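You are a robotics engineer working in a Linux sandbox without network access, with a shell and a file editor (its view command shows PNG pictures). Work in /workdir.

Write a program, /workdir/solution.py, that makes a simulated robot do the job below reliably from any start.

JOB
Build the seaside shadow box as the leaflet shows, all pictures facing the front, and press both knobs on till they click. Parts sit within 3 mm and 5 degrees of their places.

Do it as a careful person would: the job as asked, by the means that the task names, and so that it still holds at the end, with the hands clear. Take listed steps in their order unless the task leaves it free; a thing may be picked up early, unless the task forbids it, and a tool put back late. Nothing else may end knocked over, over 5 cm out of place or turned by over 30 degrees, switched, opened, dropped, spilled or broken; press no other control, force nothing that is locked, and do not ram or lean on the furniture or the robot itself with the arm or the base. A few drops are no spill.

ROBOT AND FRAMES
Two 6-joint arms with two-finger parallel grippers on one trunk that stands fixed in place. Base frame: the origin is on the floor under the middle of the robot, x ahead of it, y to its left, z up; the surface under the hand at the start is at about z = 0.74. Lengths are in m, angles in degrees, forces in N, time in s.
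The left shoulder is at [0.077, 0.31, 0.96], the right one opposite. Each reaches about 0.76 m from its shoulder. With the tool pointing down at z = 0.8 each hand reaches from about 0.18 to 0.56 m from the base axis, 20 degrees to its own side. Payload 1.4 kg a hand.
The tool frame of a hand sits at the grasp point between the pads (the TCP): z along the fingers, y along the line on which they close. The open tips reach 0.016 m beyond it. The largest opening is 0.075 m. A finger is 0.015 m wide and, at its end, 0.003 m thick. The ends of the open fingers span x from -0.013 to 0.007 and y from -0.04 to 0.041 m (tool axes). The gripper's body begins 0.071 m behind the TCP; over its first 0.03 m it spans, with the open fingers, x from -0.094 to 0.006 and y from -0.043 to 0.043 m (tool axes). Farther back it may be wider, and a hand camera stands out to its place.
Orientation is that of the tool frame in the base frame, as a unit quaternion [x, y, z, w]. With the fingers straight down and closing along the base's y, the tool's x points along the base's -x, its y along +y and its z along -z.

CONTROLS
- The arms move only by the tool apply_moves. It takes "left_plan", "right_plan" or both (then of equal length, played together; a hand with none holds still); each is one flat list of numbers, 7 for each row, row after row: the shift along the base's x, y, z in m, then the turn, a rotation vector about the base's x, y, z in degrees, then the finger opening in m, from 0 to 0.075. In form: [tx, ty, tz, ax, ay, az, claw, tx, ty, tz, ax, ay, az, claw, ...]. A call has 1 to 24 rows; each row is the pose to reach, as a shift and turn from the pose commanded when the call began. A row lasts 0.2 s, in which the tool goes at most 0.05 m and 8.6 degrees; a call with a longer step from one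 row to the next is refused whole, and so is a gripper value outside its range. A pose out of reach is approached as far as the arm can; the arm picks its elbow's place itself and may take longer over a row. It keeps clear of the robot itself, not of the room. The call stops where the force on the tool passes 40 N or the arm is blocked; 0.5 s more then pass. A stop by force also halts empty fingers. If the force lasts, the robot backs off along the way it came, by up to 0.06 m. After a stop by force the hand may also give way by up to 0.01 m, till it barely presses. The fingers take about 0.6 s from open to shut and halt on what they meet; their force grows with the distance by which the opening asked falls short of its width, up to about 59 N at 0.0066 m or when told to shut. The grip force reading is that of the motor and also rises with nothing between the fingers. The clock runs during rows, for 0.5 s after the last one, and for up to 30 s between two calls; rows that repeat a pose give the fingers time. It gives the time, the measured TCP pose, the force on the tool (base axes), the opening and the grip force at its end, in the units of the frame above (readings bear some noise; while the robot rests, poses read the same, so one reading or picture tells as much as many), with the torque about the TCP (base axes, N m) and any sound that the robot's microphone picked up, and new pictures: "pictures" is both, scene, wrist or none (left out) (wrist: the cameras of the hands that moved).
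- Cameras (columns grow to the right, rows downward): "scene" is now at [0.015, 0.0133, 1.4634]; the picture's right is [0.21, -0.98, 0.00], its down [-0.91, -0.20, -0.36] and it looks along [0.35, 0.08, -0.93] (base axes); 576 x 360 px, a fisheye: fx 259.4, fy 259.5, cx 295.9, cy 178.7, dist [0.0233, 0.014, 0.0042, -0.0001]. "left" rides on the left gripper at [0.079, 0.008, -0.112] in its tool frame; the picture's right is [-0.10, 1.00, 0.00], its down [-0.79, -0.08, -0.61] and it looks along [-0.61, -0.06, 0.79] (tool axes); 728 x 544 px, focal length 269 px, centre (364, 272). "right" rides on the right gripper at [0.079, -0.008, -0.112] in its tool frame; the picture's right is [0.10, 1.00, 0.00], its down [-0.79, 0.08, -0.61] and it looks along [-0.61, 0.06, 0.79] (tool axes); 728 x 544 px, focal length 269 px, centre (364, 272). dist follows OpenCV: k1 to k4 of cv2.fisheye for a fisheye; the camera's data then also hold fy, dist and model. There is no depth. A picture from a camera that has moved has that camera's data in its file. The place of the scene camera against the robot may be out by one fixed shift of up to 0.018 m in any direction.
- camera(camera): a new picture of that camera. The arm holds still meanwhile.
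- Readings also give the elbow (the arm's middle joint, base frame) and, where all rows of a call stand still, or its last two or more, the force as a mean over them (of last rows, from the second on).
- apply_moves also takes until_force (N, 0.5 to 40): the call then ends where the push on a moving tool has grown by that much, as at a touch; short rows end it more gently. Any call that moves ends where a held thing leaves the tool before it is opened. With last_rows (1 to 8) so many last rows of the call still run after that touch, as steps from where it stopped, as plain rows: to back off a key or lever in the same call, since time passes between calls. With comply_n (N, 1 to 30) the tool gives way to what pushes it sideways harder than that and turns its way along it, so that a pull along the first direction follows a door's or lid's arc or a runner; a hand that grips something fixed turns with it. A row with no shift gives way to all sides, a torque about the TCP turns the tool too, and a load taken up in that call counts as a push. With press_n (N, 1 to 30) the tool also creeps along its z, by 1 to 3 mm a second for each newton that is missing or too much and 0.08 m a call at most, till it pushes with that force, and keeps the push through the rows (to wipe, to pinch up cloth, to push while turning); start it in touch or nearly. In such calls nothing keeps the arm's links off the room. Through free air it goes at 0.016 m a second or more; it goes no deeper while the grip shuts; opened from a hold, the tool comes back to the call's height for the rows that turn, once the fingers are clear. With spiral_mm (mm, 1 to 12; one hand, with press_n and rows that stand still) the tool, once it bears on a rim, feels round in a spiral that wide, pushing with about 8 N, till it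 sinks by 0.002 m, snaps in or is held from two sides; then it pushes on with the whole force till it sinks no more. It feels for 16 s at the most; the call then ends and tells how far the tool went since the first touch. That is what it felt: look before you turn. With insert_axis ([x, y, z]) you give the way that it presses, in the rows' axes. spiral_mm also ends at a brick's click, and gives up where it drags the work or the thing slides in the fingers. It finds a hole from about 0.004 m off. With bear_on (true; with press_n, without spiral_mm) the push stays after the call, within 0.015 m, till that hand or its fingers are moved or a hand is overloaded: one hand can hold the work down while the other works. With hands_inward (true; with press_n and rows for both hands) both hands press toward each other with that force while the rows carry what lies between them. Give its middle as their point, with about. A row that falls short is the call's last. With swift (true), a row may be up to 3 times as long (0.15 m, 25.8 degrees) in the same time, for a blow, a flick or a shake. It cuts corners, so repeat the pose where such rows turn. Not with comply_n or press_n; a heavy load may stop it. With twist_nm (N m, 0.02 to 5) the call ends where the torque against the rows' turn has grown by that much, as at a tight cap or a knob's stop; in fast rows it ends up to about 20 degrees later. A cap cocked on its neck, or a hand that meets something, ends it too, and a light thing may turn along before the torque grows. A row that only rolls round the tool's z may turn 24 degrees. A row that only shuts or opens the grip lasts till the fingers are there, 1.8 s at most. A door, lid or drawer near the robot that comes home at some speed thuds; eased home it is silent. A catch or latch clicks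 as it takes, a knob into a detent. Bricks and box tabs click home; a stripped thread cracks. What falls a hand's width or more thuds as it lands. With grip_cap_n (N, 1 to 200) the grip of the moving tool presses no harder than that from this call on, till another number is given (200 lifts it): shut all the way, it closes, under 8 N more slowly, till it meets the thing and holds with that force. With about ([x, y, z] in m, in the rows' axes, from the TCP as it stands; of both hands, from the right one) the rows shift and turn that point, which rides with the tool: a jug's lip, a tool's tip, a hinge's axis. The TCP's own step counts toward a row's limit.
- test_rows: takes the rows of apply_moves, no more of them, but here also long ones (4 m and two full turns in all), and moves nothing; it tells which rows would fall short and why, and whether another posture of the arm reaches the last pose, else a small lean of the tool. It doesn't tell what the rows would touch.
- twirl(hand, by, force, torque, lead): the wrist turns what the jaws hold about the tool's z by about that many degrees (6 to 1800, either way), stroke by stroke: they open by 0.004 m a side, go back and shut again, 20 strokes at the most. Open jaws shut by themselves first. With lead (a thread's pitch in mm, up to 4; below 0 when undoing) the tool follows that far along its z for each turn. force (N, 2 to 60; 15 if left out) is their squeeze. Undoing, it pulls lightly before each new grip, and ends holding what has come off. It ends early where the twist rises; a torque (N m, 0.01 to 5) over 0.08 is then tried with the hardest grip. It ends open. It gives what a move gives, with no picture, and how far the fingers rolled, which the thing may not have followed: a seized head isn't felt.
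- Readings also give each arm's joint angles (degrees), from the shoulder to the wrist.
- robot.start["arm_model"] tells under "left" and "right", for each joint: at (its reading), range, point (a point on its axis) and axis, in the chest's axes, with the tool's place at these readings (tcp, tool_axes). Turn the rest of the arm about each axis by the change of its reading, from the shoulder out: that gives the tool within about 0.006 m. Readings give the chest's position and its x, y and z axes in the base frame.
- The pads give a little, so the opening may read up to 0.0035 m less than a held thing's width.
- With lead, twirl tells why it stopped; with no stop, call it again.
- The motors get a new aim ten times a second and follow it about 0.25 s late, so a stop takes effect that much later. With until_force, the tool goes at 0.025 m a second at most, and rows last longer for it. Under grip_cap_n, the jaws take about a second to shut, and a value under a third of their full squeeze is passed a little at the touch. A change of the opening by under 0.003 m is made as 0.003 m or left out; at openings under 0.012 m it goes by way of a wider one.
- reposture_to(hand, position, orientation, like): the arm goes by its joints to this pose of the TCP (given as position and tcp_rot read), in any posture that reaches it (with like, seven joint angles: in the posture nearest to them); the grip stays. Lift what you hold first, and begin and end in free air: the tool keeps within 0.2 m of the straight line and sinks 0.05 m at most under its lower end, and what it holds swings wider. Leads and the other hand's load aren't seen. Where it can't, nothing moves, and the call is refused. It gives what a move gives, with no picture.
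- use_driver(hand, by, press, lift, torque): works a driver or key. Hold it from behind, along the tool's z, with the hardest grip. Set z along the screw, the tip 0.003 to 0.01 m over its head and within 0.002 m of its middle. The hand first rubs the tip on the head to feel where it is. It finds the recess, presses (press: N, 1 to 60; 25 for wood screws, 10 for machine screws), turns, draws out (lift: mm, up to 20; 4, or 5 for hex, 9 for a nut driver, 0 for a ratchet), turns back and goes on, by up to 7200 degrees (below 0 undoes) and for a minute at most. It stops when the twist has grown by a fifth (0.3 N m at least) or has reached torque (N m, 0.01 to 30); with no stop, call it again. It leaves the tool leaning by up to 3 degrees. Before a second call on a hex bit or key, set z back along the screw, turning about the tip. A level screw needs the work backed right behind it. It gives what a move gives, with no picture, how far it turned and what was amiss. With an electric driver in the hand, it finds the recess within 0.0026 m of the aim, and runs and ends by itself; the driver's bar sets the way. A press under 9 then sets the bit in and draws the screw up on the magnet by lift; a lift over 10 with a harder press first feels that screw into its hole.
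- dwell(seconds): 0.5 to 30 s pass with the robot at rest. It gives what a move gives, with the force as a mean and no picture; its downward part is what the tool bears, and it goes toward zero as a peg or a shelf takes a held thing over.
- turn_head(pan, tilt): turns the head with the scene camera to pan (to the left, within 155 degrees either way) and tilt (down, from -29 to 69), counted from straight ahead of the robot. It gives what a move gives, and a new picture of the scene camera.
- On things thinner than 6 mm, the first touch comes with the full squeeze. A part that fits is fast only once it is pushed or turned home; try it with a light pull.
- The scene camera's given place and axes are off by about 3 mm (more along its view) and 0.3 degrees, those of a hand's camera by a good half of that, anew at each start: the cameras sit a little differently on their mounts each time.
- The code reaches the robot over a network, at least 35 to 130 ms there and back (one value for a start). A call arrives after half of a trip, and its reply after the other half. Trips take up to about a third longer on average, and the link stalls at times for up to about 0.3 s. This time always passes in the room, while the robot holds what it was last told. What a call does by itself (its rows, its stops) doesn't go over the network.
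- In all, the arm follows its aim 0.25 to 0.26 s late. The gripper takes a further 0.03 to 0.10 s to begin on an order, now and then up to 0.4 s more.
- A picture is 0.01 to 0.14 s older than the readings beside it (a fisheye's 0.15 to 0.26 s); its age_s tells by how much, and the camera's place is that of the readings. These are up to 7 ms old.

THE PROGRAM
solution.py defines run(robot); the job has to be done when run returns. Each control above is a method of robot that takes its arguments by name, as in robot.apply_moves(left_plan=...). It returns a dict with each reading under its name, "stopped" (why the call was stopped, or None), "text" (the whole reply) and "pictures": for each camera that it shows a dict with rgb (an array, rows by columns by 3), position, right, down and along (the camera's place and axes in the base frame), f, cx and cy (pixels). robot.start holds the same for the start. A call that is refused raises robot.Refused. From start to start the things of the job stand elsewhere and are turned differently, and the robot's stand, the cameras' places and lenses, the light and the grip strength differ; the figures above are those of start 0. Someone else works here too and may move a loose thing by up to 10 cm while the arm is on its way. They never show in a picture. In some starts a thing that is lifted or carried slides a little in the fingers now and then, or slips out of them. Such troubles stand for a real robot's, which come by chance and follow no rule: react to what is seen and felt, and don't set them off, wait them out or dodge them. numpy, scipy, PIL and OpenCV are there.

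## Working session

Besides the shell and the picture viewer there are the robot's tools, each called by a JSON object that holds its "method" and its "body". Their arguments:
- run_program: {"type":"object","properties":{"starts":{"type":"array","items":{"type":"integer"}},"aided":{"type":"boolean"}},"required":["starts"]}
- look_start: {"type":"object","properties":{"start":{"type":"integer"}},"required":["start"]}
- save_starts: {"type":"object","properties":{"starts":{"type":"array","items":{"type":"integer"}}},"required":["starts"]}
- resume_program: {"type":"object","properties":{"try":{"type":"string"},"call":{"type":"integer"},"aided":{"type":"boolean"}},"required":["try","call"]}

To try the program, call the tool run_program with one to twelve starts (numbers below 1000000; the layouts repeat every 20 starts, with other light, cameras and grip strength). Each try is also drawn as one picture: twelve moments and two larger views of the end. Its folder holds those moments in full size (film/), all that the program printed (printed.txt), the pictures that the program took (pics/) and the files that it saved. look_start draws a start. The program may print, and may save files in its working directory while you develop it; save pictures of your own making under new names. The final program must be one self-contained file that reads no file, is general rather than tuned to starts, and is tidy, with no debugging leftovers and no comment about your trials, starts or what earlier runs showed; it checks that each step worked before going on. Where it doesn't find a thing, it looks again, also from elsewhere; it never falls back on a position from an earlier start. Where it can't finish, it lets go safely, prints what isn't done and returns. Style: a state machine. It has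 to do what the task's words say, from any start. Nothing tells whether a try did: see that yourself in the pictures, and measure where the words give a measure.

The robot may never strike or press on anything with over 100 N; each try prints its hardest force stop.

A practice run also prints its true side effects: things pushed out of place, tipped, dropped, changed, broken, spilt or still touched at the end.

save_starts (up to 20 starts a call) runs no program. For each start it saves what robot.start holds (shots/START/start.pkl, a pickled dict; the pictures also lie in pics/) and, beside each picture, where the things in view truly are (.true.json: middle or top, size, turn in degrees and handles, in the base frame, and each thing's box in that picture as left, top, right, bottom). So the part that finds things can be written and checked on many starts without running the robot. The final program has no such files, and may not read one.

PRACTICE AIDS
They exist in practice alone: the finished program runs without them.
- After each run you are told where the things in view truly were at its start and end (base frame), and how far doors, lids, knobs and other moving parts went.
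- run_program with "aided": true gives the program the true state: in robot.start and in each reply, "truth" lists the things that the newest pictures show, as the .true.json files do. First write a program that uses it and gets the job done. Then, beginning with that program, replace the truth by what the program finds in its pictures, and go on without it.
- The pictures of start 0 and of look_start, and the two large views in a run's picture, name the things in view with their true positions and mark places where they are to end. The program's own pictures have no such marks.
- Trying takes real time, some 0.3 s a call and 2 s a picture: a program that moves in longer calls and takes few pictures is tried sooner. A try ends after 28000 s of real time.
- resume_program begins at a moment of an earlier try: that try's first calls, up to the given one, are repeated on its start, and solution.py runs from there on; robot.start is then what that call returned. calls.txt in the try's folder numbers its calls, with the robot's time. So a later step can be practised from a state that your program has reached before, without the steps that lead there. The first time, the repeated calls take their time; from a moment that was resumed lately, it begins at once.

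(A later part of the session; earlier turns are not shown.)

```bash
cd /workdir && cat src/65_kit.py src/72_fitting.py
```

```text
# ---------------------------------------------------------------------------
# The things of the job, and the ways to hold them
# ---------------------------------------------------------------------------
PINCH = np.array([1.4 * MM, 0, FINGER_TIP])


def at(x, y, z=0.0, yaw=0.0):
    """A level pose, given in mm and degrees."""
    return shift(x * MM, y * MM, z * MM) @ turn("z", yaw)


def grips_at(place, offsets=(0,), leans=(0,), yaws=(0, 180)):
    """Tool poses that pinch across a place's y, each with how awkward it is. The fingertips reach down to the place."""
    return [(place @ at(offset, 0, 5.2 * abs(np.sin(np.radians(lean))), yaw) @ turn("y", lean) @ DOWN @ shift(*-PINCH),
             0.09 * abs(lean) + 0.1 * abs(offset)) for offset in offsets for lean in leans for yaw in yaws]


class Part(Thing):
    """A thing to be built in.

    seat is its pose in the box, and turns are the yaws under which it looks the same. entry is how far
    above the seat it meets its socket, grooves or pins, depth how deep it stands in its holder, and short
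    how far above the seat it may seem to stop when it is down.
    crowns are the grips, right at its top, for setting it upright once it stands in the box.
    """

    def __init__(self, name, mesh, side, grips, thickness, seat, entry, depth=0.0, turns=(0,), short=2.0):
        super().__init__(name, mesh, None, np.eye(4))
        self.side, self.seat, self.turns = side, seat, [turn("z", yaw) for yaw in turns]
        self.thickness, self.entry, self.depth, self.short = np.multiply((thickness, entry, depth, short), MM)
        self.height, self.sole = mesh.packed().corners[:, 2].max(), mesh.corners[mesh.corners[:, 2] < 0.1 * MM]
        self.skin = np.pad(mesh.skin(), ((0, 0), (0, 1)))
        self.tolerance = sigmas((0.6, 0.5, 2.0), (1.0, 0.7, min(np.degrees(MM / np.ptp(self.skin[:, 0])), 2)))
        body, own = hand_probes(0), Obstacles([(mesh, np.eye(4))])
        self.grips = [(grip, cost) for grip, cost in grips if own.clearance(grip, body[body[:, 3] > 0]) > 0.012]
        self.upright, self.board, self.holder, self.crowns = depth > 0, None, None, []

    def sway(self):
        """How far its top is off because it leans on what it stands in."""
        return self.height * np.radians(tilt(self.local))


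IN_SLOT = sigmas((0.25, 0.2, 0.15), (1.0, 0.15, 0.3))
LOOSE = sigmas((10, 10, 6), (5, 5, 8))


class Kit:
    """Everything on the table. The parts are listed in the leaflet's order."""

    def __init__(self, belief):
        self.belief, self.parts = belief, []
        self.box, self.leaflet = self.add("box", box_mesh()), self.add("leaflet", leaflet_mesh())
        leans = (0, 15, -15, 30, -30, 45, -45)
        slots = [(holder, length, 9.5) for _, length, holder, _, _, _ in CUTOUTS.values()]
        slots += [(holder, 100, HOLDER_DEPTH) for holder in SIDE_HOLDERS]
        long_slots = [(holder, 152, HOLDER_DEPTH) for holder in (SKY_HOLDER, PANE_HOLDER)]
        self.boards = {"left": self.add("cutout board", board_mesh(slots)),
                       "right": self.add("panel board", board_mesh(long_slots, RAILS))}

        for name, (mesh, _, holder, socket, height, offsets) in CUTOUTS.items():
            grips = grips_at(at(0, 0, height), offsets, leans[:5])
            cutout = Part(name, mesh, "left", grips, 4, at(*socket, FLOOR_TOP), SOCKET_DEPTH, 9.5)
            cutout.crowns = grips_at(at(0, 0, max(height, cutout.height / MM - 14)), offsets, leans[:5])
            self.stand(cutout, holder)
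        self.cutouts = list(self.parts)
        grooves, grips = POST_TOP - FLOOR_TOP, grips_at(at(0, 0, 66), (0, 15, -15), leans, (0,))
        for name, x, holder in zip(("left side panel", "right side panel"), (-82.4, 82.4), SIDE_HOLDERS):
            seat = at(x, 0, FLOOR_TOP, 90)
            self.stand(Part(name, side_mesh(), "left", grips, 4, seat, grooves, HOLDER_DEPTH, (0, 180), 5), holder)
        grips = grips_at(at(0, 0, 67), (0, 15, -15, 35, -35), leans)
        for name, mesh, y, holder in (("sky", sky_mesh(), 56.4, SKY_HOLDER), ("pane", pane_mesh(), -56.4, PANE_HOLDER)):
            self.stand(Part(name, mesh, "right", grips, 4, at(0, y, FLOOR_TOP), grooves, HOLDER_DEPTH, short=5), holder)
        self.pane = self.parts[-1]
        self.lid = Part("top frame", lid_mesh(), "right", grips_at(at(0, 0, 11), (0, 12, -12), leans[:5], (0,)), 14,
                        at(0, 0, POST_TOP), PIN_TOP - POST_TOP, turns=(0, 180))
        lid_top = POST_TOP + LID_THICKNESS
        grips = [(grip, awkward + height / 2) for height in (4, 8)
                 for grip, awkward in grips_at(at(0, 0, height), (0,), leans[:5], (0, 15))]
        self.knobs = [Part(name, knob_mesh(), "right", grips, 18, at(*pin, lid_top), PIN_TOP - lid_top,
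                           turns=range(0, 360, 30), short=5.5) for name, pin in zip(("front knob", "back knob"), PINS)]
        self.parts += [belief.add(part, LOOSE) for part in (self.lid, *self.knobs)]
        for part in (self.lid, *self.knobs):
            part.board = self.boards["right"]
        self.unknown = [*self.boards.values(), self.box, self.leaflet, self.lid, *self.knobs]

        posts = [at(80 * x, 54 * y, POST_TOP - 16, yaw) for x, y in rectangle(-1, 1, -1, 1) for yaw in (0, 90)]
        rails = [at(x, y, BOARD_TOP + 3, 90) for x in RAILS for y in (-35, -85)]
        self.handles = {self.box: [(post, 16 * MM) for post in posts],
                        self.boards["left"]: [(at(*holder, BOARD_TOP + 3), 10.7 * MM) for holder, _, _ in slots],
                        self.boards["right"]: [(rail, 8 * MM) for rail in rails]}

    def add(self, name, mesh):
        return self.belief.add(Thing(name, mesh, None, np.eye(4)), LOOSE)

    def stand(self, part, holder):
        part.board, part.holder = self.boards[part.side], at(*holder, BOARD_TOP)
        part.parent, part.local = part.board, part.holder
        self.parts.append(self.belief.add(part, IN_SLOT))

    def with_riders(self, thing):
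        return [thing] + [part for part in self.parts if part is not thing and part.rides_on(thing)]

    def things(self):
        """The things whose places are known."""
        return [thing for thing in (self.box, *self.boards.values(), self.leaflet, *self.parts)
                if not any(thing.rides_on(other) for other in self.unknown)]

    def level(self, place):
        """The height of the surface, board or table, at a place."""
        for board in self.boards.values():
            if self.lies_on(board, place):
                return TABLE_Z + BOARD_TOP * MM
        return TABLE_Z

    def lies_on(self, board, place):
        known = board in self.boards.values() and board not in self.unknown
        return known and np.abs(apply(inverse(board.pose()), place)[:2]).max() < 0.14

    def nearest(self, place):
        """The box or board that is nearest to a place."""
        return min((self.box, *self.boards.values()),
                   key=lambda thing: (not self.lies_on(thing, place), np.linalg.norm(thing.pose()[:3, 3] - place)))

    def loose(self):
        """The parts that lie about by themselves."""
        return [part for part in self.parts if part.parent is None and part not in self.unknown]

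    def seek(self, view, thing, middle, distance):
        """Searches a picture for a thing within a distance of a place. Tells whether it was found."""
        things, upright = self.with_riders(thing), turn("z", -90)
        others = [other for other in self.things() if other not in things]
        if thing in self.knobs:
            spots = [spot for spot in view.red_spots(TABLE_Z + 0.018, 0.018)
                     if np.hypot(*(spot - middle)[:2]) < distance and not self.crowded(spot, others)]
            guesses, reach, sigma = [shift(*spot[:2], self.level(spot)) for spot in spots], 0.005, flat(4, 0.1)
        else:
            if thing is self.lid:
                yaws, z, sigma = range(0, 180, 12), TABLE_Z + 0.012, LOOSE
            else:
                yaws, z, sigma = range(0, 360, 12) if thing is self.box else range(-15, 16, 5), TABLE_Z, flat(10, 8)
                if thing is self.box and thing not in self.unknown:
                    yaws = heading(thing.pose()) + 90 + np.arange(-48, 49, 8)
            spots = np.arange(-int(distance / 0.18), int(distance / 0.18) + 1) * 0.2
            guesses = [shift(middle[0], middle[1] + y, z) @ turn("z", yaw) @ upright for yaw in yaws for y in spots]
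            reach = min(distance, 0.17)
        found = view.search(things, guesses, reach, sigma, others).seen
        if found and thing in self.unknown:
            self.unknown.remove(thing)
        return found

    def seek_unknown(self, view):
        """Searches a picture for the things whose places are unknown: first the boards, then the rest near them."""
        left, right = self.boards.values()
        for board, y in ((left, 0.25), (right, -0.33)):
            if board in self.unknown:
                self.seek(view, board, np.array([0.41, y, TABLE_Z]), 0.2)
        if left not in self.unknown and right not in self.unknown:
            middle, tray = (left.pose()[:3, 3] + right.pose()[:3, 3]) / 2, right.pose()[:3, 3]
            places = {self.box: (middle, 0.2), self.leaflet: (middle + (0.2, 0, 0), 0.17), self.lid: (tray, 0.2)}
            for thing, (place, distance) in {**places, **dict.fromkeys(self.knobs, (tray, 0.3))}.items():
                if thing in self.unknown:
                    self.seek(view, thing, place, distance)
        for part in self.parts:
            if part.upright and part in self.unknown and self.box not in self.unknown:
                self.seek_plate(view, part)

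    def seek_plate(self, view, part):
        """Checks whether a lost plate has stayed in its holder or has sunk into its seat."""
        before, others = self.belief.state(), self.things()
        for base, local in ((part.board, part.holder), (self.box, part.seat)):
            self.belief.put(part, base, local, IN_SLOT)
            if view.study([part], others)[part].clear:
                self.unknown.remove(part)
                return
            self.belief.restore(before)

    def crowded(self, spot, others):
        """Whether a red patch there belongs to another knob or to a cutout."""
        return any(np.hypot(*(spot - thing.pose()[:3, 3])[:2]) < (0.012 if thing in self.knobs else 0.05)
                   for thing in others if thing in self.knobs + self.cutouts)


# ---------------------------------------------------------------------------
# Lowering a held part into a slot or onto pins
# ---------------------------------------------------------------------------
class Fitting:
    """A held part's way down to a seat on a base. It meets the base at the height entry and starts at hover."""
    # Presses, each as newtons down and newtons of sway, for a part that is caught at the mouth or farther in.
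    AT_MOUTH = ((2, 0.6), (2, 1.3), (3, 2.0), (4, 2.4))
    INSIDE = (None, (3, 0.0), (5, 1.0), (8, 1.5), (11, 1.5))
    MOUTH, GIVE = 4.5 * MM, 0.25 * MM

    def __init__(self, arm, part, base, seat, entry, hover):
        self.arm, self.part, self.base, self.seat, self.entry, self.hover = arm, part, base, seat, entry, hover

    def aim(self, height, offset=(0, 0)):
        """The tool's pose that holds the part that high above the seat, and so many mm beside it."""
        return shift(z=height) @ self.base.pose() @ self.seat @ at(*offset) @ inverse(self.part.local)

    def foot(self):
        return self.part.local[:3, 3]

    def errors(self):
        """How far each corner of the part's sole is from its place."""
        return apply(inverse(self.base.pose() @ self.seat) @ self.part.pose(), self.part.sole) - self.part.sole

    def height(self):
        return self.errors()[:, 2].mean()

    def astray(self):
        return np.abs(self.errors()[:, :2]).max()

    def guided(self):
        """Whether a panel is so far down between the posts that it runs in their grooves."""
        return self.entry > 0.05 and self.height() < self.entry - 0.03

    def engaged(self):
        return self.guided() or (self.errors()[:, 2].max() < self.entry - self.MOUTH and self.astray() < 3.5 * MM)

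    def seated(self):
        return self.engaged() and self.height() < self.part.short

    def approach(self):
        """Brings the part to just above the mouth, from below or from above."""
        arm, near = self.arm, self.entry + 6 * MM
        if self.height() < near:
            arm.rise(near - self.errors()[:, 2].min(), pace=0.005)
        else:
            arm.settle(self.aim(self.hover), self.foot(), sigmas((2, 2, 6), 1.5), 3)
            if np.abs(arm.error(self.aim(self.hover), self.foot())[0][:3]).max() > 0.012:
                raise Trouble(f"something is in the way of the {self.part.name}")
            arm.glide([self.aim(near)], pace=0.006)

    def enter(self, offset):
        """Lines the part up finely and sets it into the mouth."""
        self.arm.settle(self.aim(self.entry + 4 * MM, offset), self.foot(), self.part.tolerance, 6)
        self.arm.step_to(self.aim(self.entry - 3 * MM, offset), self.foot(), self.part.tolerance, free=False)

    def lower(self, offset):
        """Lowers the part step by step. Where it catches it is pressed, gently at first, and worked about."""
        lowest, stalls = self.height(), 0
        while lowest > 0.5 * MM and (self.guided() or self.astray() < 5 * MM):
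            inside = lowest < self.entry - self.MOUTH
            presses = self.INSIDE[:2 if lowest < self.part.short + 0.5 * MM else None] if inside else self.AT_MOUTH
            if stalls >= len(presses):
                break
            if presses[stalls]:
                self.arm.push(self.aim(lowest, (0, 0) if inside else offset), self.foot(), *presses[stalls])
                reached = self.height() + self.GIVE * presses[stalls][0]
            else:
                goal = self.aim(lowest - (0.015 if lowest > 0.018 else 0.006))
                self.arm.step_to(goal, self.foot(), self.part.tolerance * (1, 1, 0.4, 1, 1, 1), free=False)
                reached = self.height()
            lowest, stalls = (reached, 0) if reached < lowest - 1.5 * MM else (lowest, stalls + 1)
        self.arm.relax()

    def square(self):
        """Stands a seated plate upright in the play of its socket, by turning it about its foot."""
        beside = self.part.pose()[:3, 3] - (self.base.pose() @ self.seat)[:3, 3]
        self.arm.settle(shift(*beside) @ self.aim(0), self.foot(), sigmas(3, (0.5, 3, 3)), 3, free=False)

    def cage(self, upright):
        """Lets a standing plate come to rest between barely open fingers. upright is the tool's pose on the base."""
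        self.arm.jaws(self.part.thickness + 2.5 * MM)
        self.arm.settle(self.base.pose() @ upright, PINCH, sigmas((3, 0.5, 3), 1.5), 3)
        self.arm.jaws(self.arm.opening)
```

```bash
cd /workdir && cat src/70_plan.py
```

```text
# ---------------------------------------------------------------------------
# Planning: grips, where the box should stand, and how to drag it there
# ---------------------------------------------------------------------------
TABLE = Mesh().block((100, 1200), (-900, 900), (640, TABLE_Z / MM), TABLE_COLOUR), np.eye(4)
DECK_EDGE = 0.165  # the trunk's deck overhangs the table up to here
TRUNK = (Mesh().block((-100, DECK_EDGE / MM), (-480, 480), (795, 862), CHARCOAL)
         .block((-60, 50), (-50, 50), (860, 1500), CHARCOAL).block((0, 120), (240, 360), (860, 1020), CHARCOAL)
         .block((0, 120), (-360, -240), (860, 1020), CHARCOAL), np.eye(4))
NEIGHBOURS = Mesh().block((190, 500), (-140, 200), (0, 110), WHITE)
PICK_GAP, RELEASE_GAP, BRUSH = 18 * MM, 8.5 * MM, 3 * MM


def strain(clearance, spare, least=2.0):
    """The cost of a pose with so much clearance and so many degrees to spare; infinite if they are too few."""
    feasible = (np.asarray(clearance) > 1.5 * MM) & (spare > least)
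    return np.where(feasible, 0.012 / np.maximum(clearance, MM) + 20 / np.maximum(spare, 1), np.inf)


def level_poses(x, y, yaw):
    """Poses on the table for arrays of places and headings."""
    x, y, yaw = np.broadcast_arrays(x, y, yaw)
    poses = np.zeros(x.shape + (4, 4))
    poses[..., :3, :3] = spins(np.array([0, 0, 1.0]), np.radians(yaw))
    poses[..., 3] = np.stack([x, y, np.full(x.shape, TABLE_Z), np.ones(x.shape)], -1)
    return poses


def levelled(T):
    return level_poses(T[0, 3], T[1, 3], heading(T))


def with_load(part, held):
    """Probes of the hand and of a part that it holds at a pose."""
    return np.vstack([hand_probes(part.thickness), np.c_[apply(held, part.skin[:, :3]), part.skin[:, 3]]])


def way_in(part, tool, obstacles, held):
    """The clearance on the way down to a tool pose that seats a part, and the height at which that way starts."""
    probes, hand = with_load(part, held), hand_probes(part.thickness + RELEASE_GAP)
    height = part.entry + 0.014
    while height < 0.14 and obstacles.clearance(shift(z=height) @ tool, probes) < 0.014:
        height += 0.007
    return min(obstacles.clearance(shift(z=z) @ tool, hand) for z in np.arange(0, height, 0.02)), height


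def apart(first, second):
    """The least gap between two sets of balls."""
    return (np.linalg.norm(first[:, None, :3] - second[:, :3], axis=2) - first[:, 3:] - second[:, 3]).min()


def camera_ring():
    """Poses all round the origin from which a hand's camera sees it clear of the fingers, and how awkward each is."""
    inward = pose(matrix=np.array([[0, 0, -1], [-1, 0, 0], [0, 1, 0.0]]))
    places = [turn("z", azimuth) @ turn("y", -elevation) @ shift(x=distance) @ inward for azimuth in range(0, 360, 15)
              for elevation in (25, 35, 45, 55, 65, 77) for distance in (0.22, 0.27, 0.32, 0.39)]
    aims = list(itertools.product((0, 30, -30, 60, -60), (0, 27, -27)))
    turned = [turn("z", roll) @ turn("y", pan) @ turn("x", -13 if pan else -19) for roll, pan in aims]
    costs = np.tile(np.abs(aims) @ (1 / 150, 1 / 60), len(places))
    return (np.array(places)[:, None] @ turned).reshape(-1, 4, 4), costs


RING, RING_COSTS = camera_ring()


class Floor:
    """How far each place on the table is from the things that stand on it."""
    CELL, CORNER = 0.004, np.array([0.0, -0.9])

    def __init__(self, items, front):
        free = np.ones((450, 250), np.uint8)
        for mesh, T in items:
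            corners = (apply(T, mesh.packed().corners)[:, :2] - self.CORNER) / self.CELL
            cv2.fillConvexPoly(free, cv2.convexHull(np.rint(corners).astype(np.int32)), 0)
        free[:, :int(front / self.CELL)] = 0
        inside = cv2.distanceTransform(1 - free, cv2.DIST_L2, 5)
        self.field = (cv2.distanceTransform(free, cv2.DIST_L2, 5) - inside) * self.CELL

    def clearance(self, thing, poses):
        """The gap round the thing's footprint at each pose."""
        ring = thing.mesh.footprint()[:, :2]
        outline = np.vstack([np.linspace(a, b, 10, endpoint=False) for a, b in zip(ring, np.roll(ring, 1, 0))])
        points = outline @ np.swapaxes(poses[..., :2, :2], -1, -2) + poses[..., None, :2, 3]
        cells = np.clip(np.rint((points - self.CORNER) / self.CELL).astype(int), 0, (249, 449))
        return self.field[cells[..., 1], cells[..., 0]].min(-1)


class Planner:
    """Chooses poses that are within reach and clear of the room."""

    def __init__(self, kit, arms):
        self.kit, self.arms, self.seatings, self.homes = kit, arms, {}, {}

    def obstacles(self, arm=None, without=()):
        """What a hand has to keep clear of; with an arm given, the other arm too."""
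        items = [thing.item() for thing in self.kit.things() if thing not in without] + [TABLE, TRUNK]
        if self.homes:
            items.append((NEIGHBOURS, self.homes[self.kit.boards["right"]]))
        for other in self.arms.values():
            if arm is not None and other is not arm:
                items += other.items() + other.links()
        return Obstacles(items)

    def front(self):
        """How near to the robot the box may come: the table's edge lies a little before the boards."""
        return max(0.18, np.mean([apply(home, (0, -0.14, 0))[0] for home in self.homes.values()]) - 0.055)

    def floor(self, mover):
        riders = self.kit.with_riders(mover)
        items = [thing.item() for thing in self.kit.things() if thing not in riders]
        return Floor(items, self.front() if mover is self.kit.box else 0)

    def opening(self, part, tool, lift):
        """The opening that leaves the most room on both sides of the fingers, on their way up from a part."""
        obstacles = self.obstacles(without=[part])

        def tightness(extra):
            hand = hand_probes(part.thickness + extra)
            outside = min(obstacles.clearance(shift(z=z) @ tool, hand) for z in np.linspace(0, lift, 4))
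            return 2 / extra + 1 / max(outside, 0.1 * MM)

        return part.thickness + min((RELEASE_GAP, 12 * MM, PICK_GAP, 24 * MM), key=tightness)

    def pick_options(self, part, least=2.0, move=np.eye(4), grips=None, side=None):
        """For each grip, the cost of taking the part (moved, if a move is given), the grip to use, and the lift."""
        arm, obstacles, options = self.arms[side or part.side], self.obstacles(without=[part]), []
        if part.parent is arm.tool:
            return [(0.0, inverse(part.local), 0.0)]
        shut, narrow, wide = (hand_probes(part.thickness + extra) for extra in (0, RELEASE_GAP, PICK_GAP))

        def cost_of(tools, spare):
            """Where there is little room the fingers open less, and beside a loose part they may brush a thing."""
            inner = obstacles.clearance(tools[0], shut)
            room = min(inner, *(obstacles.clearance(tool, wide) for tool in tools))
            if room > 6 * MM:
                return strain(room, spare)
            room = min(inner, *(obstacles.clearance(tool, narrow) for tool in tools))
            return min(2 + strain(room, spare), 12 + strain(room + BRUSH * (part.parent is None), spare))

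        usable = {option[0] for option in self.seating(part)} if grips is None else range(len(grips))
        for number, (grip, awkward) in enumerate(grips or part.grips):
            lift = max(part.height - apply(grip, PINCH)[2], part.depth) + 0.016
            best = np.inf, grip, lift
            for turned in part.turns * (number in usable):
                tools = [shift(z=z) @ part.pose() @ turned @ grip for z in (0, lift / 2, lift)]
                spare = arm.solve(move @ tools)[1].min()
                if spare > least:
                    best = min(best, (awkward + cost_of(tools, spare), turned @ grip, lift), key=by_first)
            options.append(best)
        return options

    def pick_costs(self, part, least=2.0, move=np.eye(4)):
        return np.array([cost for cost, _, _ in self.pick_options(part, least, move)])

    def seating(self, part):
        """For each grip and turn of the part: its number, the tool's poses in the box (down and up), and the clearance.

        A part in the hand has just the one grip, which may brush what is round it.
        """
        held = part.parent is self.arms[part.side].tool
        if held or part not in self.seatings:
            earlier = self.kit.parts[:self.kit.parts.index(part)]
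            obstacles = Obstacles([(self.kit.box.mesh, np.eye(4))] + [(other.mesh, other.seat) for other in earlier])
            grips, options = [inverse(part.local)] if held else [grip for grip, _ in part.grips], []
            for (number, grip), turned in itertools.product(enumerate(grips), part.turns):
                tool = part.seat @ turned @ grip
                clearance, height = way_in(part, tool, obstacles, inverse(grip))
                if clearance + BRUSH * held > 1.5 * MM:
                    options.append((number, np.array([tool, shift(z=height) @ tool]), clearance + BRUSH * held))
            if held:
                return options
            self.seatings[part] = options
        return self.seatings[part]

    def build_costs(self, part, picks, boxes, least):
        """The cost of building the part in, for each grip (rows) and each pose of the box (columns).

        Every way of seating it is tried for the last pose, only the best ones for the rest.
        """
        costs = np.full((len(picks), len(boxes)), np.inf)
        options = sorted(self.seating(part), key=lambda option: picks[option[0]] + 0.012 / option[2])
        least = np.broadcast_to(least, len(boxes))
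        for rank, (number, tools, clearance) in enumerate(options):
            if np.isfinite(picks[number]):
                some = slice(0 if rank < 48 else -1, None)
                spare = self.arms[part.side].solve(boxes[some, None] @ tools)[1].min(1)
                cost = picks[number] + strain(clearance, spare, least[some])
                costs[number, some] = np.minimum(costs[number, some], cost)
        return costs

    def seat_option(self, part, held, brush=0.0):
        """The cost, the seat in the box and the height to start from, for a part held at a pose in the hand."""
        arm, obstacles, best = self.arms[part.side], self.obstacles(without=[part]), (np.inf, part.seat, 0)
        for turned in part.turns:
            tool = self.kit.box.pose() @ part.seat @ turned @ inverse(held)
            if arm.solve(tool)[1] > 1:
                clearance, height = way_in(part, tool, obstacles, held)
                cost = strain(clearance + brush, arm.solve([tool, shift(z=height) @ tool])[1].min(), 1)
                best = min(best, (cost, part.seat @ turned, height), key=by_first)
        return best

    def grip_for(self, part):
        """The best (grip, lift) with which the part can be both taken and built in as things stand, or None."""
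        options = self.pick_options(part)
        costs = self.build_costs(part, [cost for cost, _, _ in options], self.kit.box.pose()[None], 3)[:, 0]
        for brush, number in itertools.product((0, BRUSH), np.argsort(costs)[:min(np.isfinite(costs).sum(), 16)]):
            _, grip, lift = options[number]
            if np.isfinite(self.seat_option(part, inverse(grip), brush)[0]):
                return grip, lift
        return None

    def box_goal(self, parts, inertia=None):
        """A new pose of the box at which as many as can be of the next parts go in with ease, or None.

        With inertia the present pose competes too, by that much cheaper, and None is given if it wins.
        """
        box, here = self.kit.box, self.kit.box.pose()
        middle = np.mean([home[1, 3] for home in self.homes.values()])
        x, y, yaw = (values.ravel() for values in np.meshgrid(
            self.front() + np.arange(0.07, 0.27, 0.01), middle + np.arange(-0.16, 0.17, 0.02), np.arange(0, 360, 7.5)))
        boxes = level_poses(x, y, yaw)
        room, behind = self.floor(box).clearance(box, boxes), Floor([self.kit.leaflet.item()], 0).clearance(box, boxes)
        effort = np.abs(wrap(yaw - heading(here))) / 60 + 8 * np.hypot(x - here[0, 3], y - here[1, 3])
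        free = (room > 0.012) & (behind > 0.035) & (effort > 0.1)
        boxes, total = boxes[free], (effort + 0.06 / np.clip(room, MM, 0.05))[free]
        least = np.full(len(boxes), 4.5)
        if inertia is not None:
            boxes, total, least = np.vstack([boxes, [here]]), np.r_[total, -inertia], np.r_[least, 3]
        for part in parts:
            picks = self.pick_costs(part)
            if np.isinf(picks.min()):
                picks = [3 * awkward for _, awkward in part.grips]
            costs = self.build_costs(part, picks, boxes, least).min(0)
            served = np.isfinite(costs)
            if not served.any():
                if part is parts[0]:
                    return None
                break
            boxes, total, least = boxes[served], (total + 0.4 * costs)[served], least[served]
        goal = boxes[total.argmin()]
        return None if np.array_equal(goal, here) else goal

    def board_goal(self, board, parts):
        """The nearest pose of a board at which its next part, and if can be the rest, are in easy reach; or None."""
        parts = [part for part in parts if part is parts[0] or part.parent is board]
        room = 0.1 + apply(inverse(self.homes[board]), board.pose()[:3, 3])[1]
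        if self.kit.lies_on(board, parts[0].pose()[:3, 3]):
            for wanted, least, pull in itertools.product((parts, parts[:1]), (11, 7), np.arange(0.02, room, 0.01)):
                goal = board.pose() @ shift(y=-pull)
                move = goal @ inverse(board.pose())
                if all(np.isfinite(self.pick_costs(part, least, move).min()) for part in wanted):
                    return goal
        return None

    def track(self, thing, goal):
        """Level poses along which the thing slides to a goal with room around it."""
        start, floor = thing.pose(), self.floor(thing)
        a, b, arc = start[:2, 3], goal[:2, 3], wrap(heading(goal) - heading(start))
        offsets = np.stack(np.meshgrid(*[np.arange(-0.12, 0.121, 0.02)] * 2), -1).reshape(-1, 2)
        vias, shares, best = (a + b) / 2 + offsets, np.linspace(0, 3, 37), (np.inf, None)
        ends = floor.clearance(thing, np.array([start, goal]))
        needed = np.minimum(0.025, np.minimum(ends[0] + 0.015 * shares, ends[1] + 0.015 * shares[::-1]) - 0.004)
        pull = np.interp(shares, range(4), (0, 1, 1, 0))[:, None]
        places = np.where(shares[:, None] < 1.5, a, b) * (1 - pull) + vias[:, None] * pull
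        for first, second in ((0.5, 0.5), (0.25, 0.75), (0, 1), (0, 0.5), (0.5, 1), (0, 0), (1, 1)):
            yaws = heading(start) + arc * np.interp(shares, range(4), (0, first, second, 1))
            poses = level_poses(places[..., 0], places[..., 1], yaws)
            costs = (np.linalg.norm(vias - a, axis=1) + np.linalg.norm(vias - b, axis=1) + 0.1 * np.hypot(*offsets.T)
                     + 20 * np.maximum(needed - floor.clearance(thing, poses), 0).max(1))
            best = min(best, (costs.min(), poses[costs.argmin()]), key=by_first)
        return best[1]

    def haul(self, thing, track):
        """How to drag a thing along as much of a track as can be: arm, grip, thickness, and number of poses."""
        free = [arm for arm in self.arms.values() if arm.opening > 0]
        riders = self.kit.with_riders(thing)
        holds = [(place, thickness, None, 0) for place, thickness in self.kit.handles[thing]]
        holds += [(part.local @ at(x, 0, 70), part.thickness, part, 4) for part in riders[1:]
                  if part.depth == HOLDER_DEPTH * MM for x in (0, 22, -22)]
        if self.kit.lid in riders and thing is self.kit.box:
            holds.append((self.kit.lid.local @ at(0, 0, 15), self.kit.lid.thickness, self.kit.lid, 8))
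        room, best = self.obstacles(without=riders), (np.inf, None)
        for place, thickness, rider, extra in holds:
            own = Obstacles([other.item() for other in riders if other is not rider])
            hand = hand_probes(thickness + PICK_GAP)
            for (grip, awkward), arm in itertools.product(grips_at(place, leans=(0, 20, -20)), free):
                angles, spare = arm.solve(track @ grip)
                spare = np.minimum.accumulate(np.minimum(spare, arm.solve(shift(z=0.035) @ track @ grip)[1]))
                smooth = np.cumprod(np.abs(np.diff(angles, axis=0, prepend=angles[:1])).max(1) < 60) > 0
                count = int(((spare > 3) & smooth).sum())
                if count > 3 and 2 * (len(track) - count) < best[0]:
                    clearance = min([own.clearance(shift(z=z) @ thing.pose() @ grip, hand) for z in (0, 0.02)]
                                    + [room.clearance(T @ grip, hand) - 0.004 for T in track[:count:4]])
                    cost = 2 * (len(track) - count) + extra + awkward + strain(clearance, spare[count - 1])
                    best = min(best, (cost, (arm, grip, thickness, count)), key=by_first)
        return best[1]

    def viewpoints(self, arm, point, costs, company):
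        """Tool poses, the best first, from which a hand's camera sees a point and its arm keeps off some balls.

        costs tells how much each place of the camera's ring is disliked.
        """
        tools = shift(*point) @ RING @ inverse(arm.camera.local)
        angles, spare = arm.solve(tools)
        costs = np.where(spare > 6, costs + RING_COSTS + 4 / np.maximum(spare, 6), np.inf)
        sights = point + np.linspace(0.2, 0.9, 8)[:, None, None] * RING[:, :3, 3]
        hidden = Obstacles([TRUNK]).distances(sights.reshape(-1, 3)).min(0).reshape(len(sights), -1).min(0) < 0.025
        costs, obstacles, hand, used = costs + 3 * hidden, self.obstacles(), hand_probes(arm.opening), set()
        for k in np.argsort(costs)[:np.isfinite(costs).sum()]:
            place = tuple(RING[k, :3, 3].round(3))
            if place not in used and obstacles.clearance(tools[k], hand) > 0.035:
                if apart(arm.balls(angles[k]), company) > 0.06:
                    used.add(place)
                    yield tools[k]

    def overlooks(self, arm, place, distance=0.32, steepness=0.9):
        """Tool poses for a look down on a place, from about a distance and a sine of elevation."""
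        distances = np.linalg.norm(RING[:, :3, 3], axis=1)
        costs = np.abs(distances - distance) / 0.05 + np.abs(RING[:, 2, 3] / distances - steepness) / 0.1
        other = next(other for other in self.arms.values() if other is not arm)
        return self.viewpoints(arm, np.add(place, (0, 0, 0.03)), costs, other.balls(other.joints.angles))

    def lookouts(self, arm, holder, part, seated):
        """Tool poses, the best first, from which a free hand's camera sees the face of a plate in the other hand.

        It is to be seen where it is, and also with the holder's tool at the pose that seats it.
        """
        tools = holder.pose(), seated
        company = np.vstack([holder.balls(angles) for angles in holder.solve(tools)[0]])
        scenery = [thing.item() for thing in self.kit.things() if thing is not part] + holder.links() + [TRUNK]
        point = np.mean([apply(tool @ part.local, (0, 0, part.height / 2)) for tool in tools], 0)
        places = RING[:, :3, 3]
        facing = -places @ part.pose()[:3, 1] / (places ** 2).sum(1)
        costs = -2 * np.maximum(facing, -0.8 * facing) - 4 * np.minimum(arm.outward * places[:, 1], 0.05)

        def merit(tool):
            camera, areas = tool @ arm.camera.local, []
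            for held in tools:
                items = [(part.mesh, held @ part.local), *hand_items(held, holder.width), *hand_items(tool, arm.width)]
                areas.append((render(items + scenery, camera, arm.lens.scaled(0.4), 1)[1] == 0).sum())
            return (areas[0] + 0.5 * areas[1]) * (1 if (camera[:3, 3] - point) @ part.pose()[:3, 1] < 0 else 0.7)

        found = [(merit(tool), tool) for tool in itertools.islice(self.viewpoints(arm, point, costs, company), 8)]
        if apart(arm.balls(arm.joints.angles), company) > 0.05:
            found.append((1.4 * merit(arm.pose()), arm.pose()))
        return [tool for merit, tool in sorted(found, key=lambda pair: -pair[0]) if merit > 0]
```

```bash
cd /workdir && cat src/75_crew.py
```

```text
# ---------------------------------------------------------------------------
# Both arms together: looking at things, getting to them, taking hold of them
# ---------------------------------------------------------------------------
class Crew:
    """The arms, the cameras, and what is believed of the things on the table."""

    def __init__(self, robot):
        self.robot, self.belief = robot, Belief()
        self.arms = {side: Arm(robot, self.belief, side) for side in ("left", "right")}
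        self.head = self.belief.add(Thing("head camera", None, None, np.eye(4)), sigmas(10, 0.3))
        self.kit = Kit(self.belief)
        self.plan = Planner(self.kit, self.arms)

    def other(self, arm):
        return next(other for other in self.arms.values() if other is not arm)

    def load(self, arm):
        return next((part for part in self.kit.parts if part.parent is arm.tool), None)

    def held(self):
        """The part that is in either hand, if any."""
        return next(filter(None, map(self.load, self.arms.values())), None)

    def free_first(self, arms):
        return sorted(arms, key=lambda arm: self.load(arm) is not None)

    def screens(self):
        return [item for arm in self.arms.values() for item in arm.items() + arm.links()] + [TRUNK]

    def snap(self, arm):
        """A new view from a hand's camera, taken at rest and together with the readings of both arms."""
        reply = arm.send([], pictures="wrist")
        self.other(arm).note(reply)
        return View(self.belief, hand_picture(reply["pictures"][arm.side]), arm.camera, self.screens)

    def overview(self, pan, tilt):
        """A new view from the scene camera."""
        picture, place = overhead_picture(self.robot.turn_head(pan=pan, tilt=tilt)["pictures"]["scene"])
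        self.belief.put(self.head, None, place, sigmas(10, 0.3))
        return View(self.belief, picture, self.head)

    def views(self):
        """Views of the whole table: from the head at several gazes, then from each free hand."""
        for gaze in ((0, 58), (15, 62), (-15, 62), (0, 48)):
            yield self.overview(*gaze)
        for arm in self.arms.values():
            for y in (0.3, 0.05):
                if not self.load(arm) and self.visit(arm, self.plan.overlooks(arm, (0.4, y * arm.outward, TABLE_Z))):
                    yield self.snap(arm)
            self.park(arm)

    def study(self, view, anchor, without=None):
        """Fits the belief to the things that stand on the table, the anchor first. Gives each one's Match."""
        things, unused = self.kit.things(), (without, self.kit.leaflet, self.kit.pane, self.held())
        aside = [thing for thing in things if thing in unused]
        return view.study([anchor] + [thing for thing in things if thing not in (anchor, *aside)], aside)

    def locate(self, view, anchor, without=None):
        """Studies a hand camera's view. Gives a merit: 0 if the anchor is not in it, over 1 if all matches well.

        If things match poorly, the hand may be farther off than was thought, or the anchor may have been moved.
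        """
        before = self.belief.state()
        best = 0, before
        for attempt in range(3):
            self.belief.restore(before)
            if attempt == 1:
                self.belief.loosen(view.camera.parent, sigmas(5, 1.5))
            if attempt == 2 and not self.kit.seek(view, anchor, anchor.pose()[:3, 3], 0.12):
                break
            matches = self.study(view, anchor, without)
            match = witnessed(matches, anchor)
            merit = match.seen * (match.share + overall(matches) - 0.1 * attempt)
            best = max(best, (merit, self.belief.state()), key=by_first)
            if match.clear and overall(matches) >= 0.5:
                break
        self.belief.restore(best[1])
        return best[0]

    def look(self, arm, anchor, without=None):
        """A studied view from a hand's camera, and whether the anchor is in it.

        A picture that surprises may show the arm or a thing still on its way, so it is taken again.
        """
        before, expected = self.belief.state(), inverse(arm.pose()) @ anchor.pose()
        view = self.snap(arm)
        merit = self.locate(view, anchor, without)
        if merit < 0.95 or not within(inverse(arm.pose()) @ anchor.pose(), expected, 0.01, 3):
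            self.belief.restore(before)
            view = self.snap(arm)
            merit = self.locate(view, anchor, without)
        return view, merit > 0

    def spot(self, view, part):
        """Fits one part to a view, and gives its Match. A loose part is searched for if it has been moved."""
        others = [thing for thing in self.kit.things() if thing is not part]
        if part.parent is None:
            self.belief.loosen(part, flat(1.5, 0.1 if part in self.kit.knobs else 1))
            match = view.study([part], others, axis=np.array([0, 0, 1.0]))[part]
            if not match.clear and self.kit.seek(view, part, part.pose()[:3, 3], 0.12):
                match = view.study([part], others)[part]
            return match
        own = view.camera is self.arms[part.side].camera
        if part is self.kit.pane and own:
            return Match()
        if part is self.held() and part.upright:
            return view.study([part], others, 0)[part] if own else self.spot_held(view, part, others)
        match = view.study([part], others, None, (part.parent if part is self.held() else part).pose()[:3, 1])[part]
        if match.count and not match.clear and part in self.kit.cutouts and part.parent is self.kit.box:
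            return self.fit_lean(view, part) or match
        return match

    def spot_held(self, view, plate, others):
        """Fits a plate in the other hand to a view. If it matches poorly, it may have slid down between the pads."""
        before, axis = self.belief.state(), plate.parent.pose()[:3, 1]
        best = 0, Match(), before
        for slide in (None, 0, 4 * MM, 8 * MM, 12 * MM):
            self.belief.restore(before)
            plate.local = plate.local @ shift(z=-(slide or 0))
            match = view.study([plate], others, None if slide is None else 0, axis)[plate]
            flush = abs(plate.local[1, 1]) > np.cos(np.radians(3.5))
            if match.seen and flush and (match.clear or not slide):
                best = max(best, (match.share - 0.1 * bool(slide), match, self.belief.state()), key=by_first)
            if best[0] > 0.72:
                break
        self.belief.restore(best[2])
        return best[1]

    def fit_lean(self, view, cutout):
        """Fits a cutout that may stand upright in its socket, lean on a wall of it, or be wedged in it.

        Gives its Match if that is a clear one.
        """
        others = [thing for thing in self.kit.things() if thing is not cutout]
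        before = self.belief.state()
        best = 0, None, before
        for angles in ((0, 2.5, -2.5, 5, -5), (8, -8, 11, -11, 14, -14)):
            for angle in angles * (best[0] == 0):
                self.belief.restore(before)
                self.belief.put(cutout, self.kit.box, cutout.seat @ turn("x", angle), IN_SLOT)
                self.belief.loosen(cutout, sigmas((0, 0.1, 0.2), 0) * max(abs(angle) - 5, 0))
                match = view.study([cutout], others, 0)[cutout]
                merit = match.share * match.clear - 0.03 * (angle != 0)
                best = max(best, (merit, match, self.belief.state()), key=by_first)
        self.belief.restore(best[2])
        return best[1]

    def sight(self, arm, thing):
        """Looks at a thing, or at what it stands in, and makes sure that it is there."""
        base = thing.parent or thing
        if base in self.kit.parts:
            view, _ = self.look(arm, self.kit.nearest(base.pose()[:3, 3]), base)
            found = self.spot(view, base).seen
        else:
            view, found = self.look(arm, base)
        if not found:
            raise Trouble(f"the {thing.name} is not in sight")
        return view

    def find_fingers(self, arm, view):
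        """Fits the camera's place on the hand to the outline of the open fingers."""
        arm.tool.mesh = arm.fingers()
        close_up = View(self.belief, view.picture, arm.camera, lambda: arm.items()[2:])
        return close_up.study([arm.tool], self.kit.things(), doubt=3)[arm.tool].seen

    def reach(self, arm, goal, opening=None):
        """Takes a hand to a pose if there is a way that is clear of the room and of the other arm. Tells whether."""
        part, other = self.load(arm), self.other(arm)
        if within(arm.pose(), goal, 0.001, 0.3) and opening in (None, arm.opening):
            return True
        probes = with_load(part, part.local) if part else hand_probes(max(arm.opening, opening or 0))
        company = other.balls(other.joints.angles)
        room = min(0.04, apart(arm.balls(arm.joints.angles), company) - 0.005)
        if apart(arm.balls(arm.solve(goal)[0]), company) > room:
            for path in itertools.islice(arm.routes(goal, self.plan.obstacles(arm, [part]), probes), 12):
                if all(apart(arm.balls(angles), company) > room for angles in path):
                    arm.drive(path, opening=opening, rest=2)
                    return True
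        return False

    def visit(self, arm, goals):
        """Takes a hand to the first of some poses that it can reach. Tells whether there was one."""
        return any(self.reach(arm, goal) for goal in itertools.islice(goals, 6))

    def parked(self, arm):
        return gap(arm.pose(), arm.berth)[0] < 0.04

    def park(self, *arms):
        """Draws arms back beside their shoulders. An arm that bars the way is drawn back too."""
        for arm in self.free_first(arms) + self.free_first(self.arms.values()) * 2:
            if not self.parked(arm) and not all(map(self.parked, arms)):
                self.reach(arm, arm.berth)
        if not all(map(self.parked, arms)):
            raise Trouble("there is no clear way back for the hands")

    def travel(self, arm, goal, opening=None):
        """Takes a hand to a pose; the other arm is parked if it is in the way."""
        if not self.reach(arm, goal, opening):
            self.park(self.other(arm))
            if not self.reach(arm, goal, opening):
                raise Trouble(f"there is no clear way for the {arm.side} hand")

    def creep(self, arm, step, enough):
        """Moves a hand straight up or down, as far as it reaches, till the clearance round it is enough."""
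        part, height = self.load(arm), 0
        probes = with_load(part, part.local) if part else hand_probes(arm.opening)
        obstacles = self.plan.obstacles(arm, [part])
        while abs(height) < 0.3 and not enough(obstacles.clearance(shift(z=height) @ arm.pose(), probes)):
            if arm.solve(shift(z=height + step) @ arm.pose())[1] < 1:
                break
            height += step
        if height:
            arm.rise(height, pace=0.005)

    def back_off(self, arm):
        if not self.parked(arm):
            self.creep(arm, 0.01, lambda clearance: clearance > 0.02)

    def let_go(self, arm):
        if arm.opening == 0:
            arm.jaws(arm.width + 0.012)
        if self.load(arm):
            self.belief.attach(self.load(arm), None)

    def take_hold(self, arm, thing, grip, lift, thickness, opening):
        """Closes the hand on a thing at a grip in its frame. Gives False if the thing has moved away meanwhile."""
        aimed = thing.pose() @ grip
        self.travel(arm, shift(z=lift) @ aimed, opening)
        self.sight(arm, thing)
        if not within(thing.pose() @ grip, aimed, 0.012, 8):
            return False
        aimed, across = thing.pose() @ grip, (opening - thickness) / MM / 9
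        arm.settle(shift(z=lift) @ aimed, PINCH, sigmas((3, across, 6), 1.5), 4)
        arm.glide([shift(z=0.002) @ aimed], pace=0.006)
        if arm.error(aimed, PINCH)[0][2] < -0.011:
            arm.rise(lift)
            raise Trouble(f"the fingers have come down on something by the {thing.name}")
        self.sight(arm, thing)
        if not within(thing.pose() @ grip, aimed, 0.006, 6):
            arm.rise(lift)
            return False
        for higher in (0, 2.5 * MM):
            arm.settle(shift(z=higher) @ thing.pose() @ grip, PINCH, sigmas((1.5, 0.7, 1.5), (1.0, 1.5, 0.7)), 6)
            arm.jaws(0.0)
            if arm.holds(thickness):
                return True
            closed = arm.width
            arm.jaws(opening)
            self.sight(arm, thing)
            if closed < thickness or not within(thing.pose() @ grip, aimed, 0.006, 6):
                break
        raise Trouble(f"the fingers closed to {closed / MM:.1f} mm on the {thing.name}")

    def loosen_in_hand(self, part, mm, degrees):
        """The held part may have slid in the fingers by so much, along and about the tool's axes."""
        self.belief.loosen(part, sigmas(mm, degrees), inverse(part.local) @ shift(*PINCH))

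    def post_watcher(self, fitting):
        """Brings the free hand's camera to where it sees the face of the held plate. Tells whether it does."""
        watcher = self.other(fitting.arm)
        posts = iter(self.plan.lookouts(watcher, fitting.arm, fitting.part, fitting.aim(0)))
        for _ in range(3):
            if self.visit(watcher, posts):
                view, found = self.look(watcher, fitting.base)
                if found and self.spot(view, fitting.part).seen:
                    return True
        return False

    def check(self, fitting, eyes):
        """Looks at a part and its base with the cameras of some arms. Gives the part's Match in each picture."""
        matches = []
        for arm in eyes:
            view, found = self.look(arm, fitting.base, fitting.part)
            if found:
                matches.append(self.spot(view, fitting.part))
        if not matches:
            raise Trouble(f"the {fitting.base.name} is not in sight")
        return matches
```

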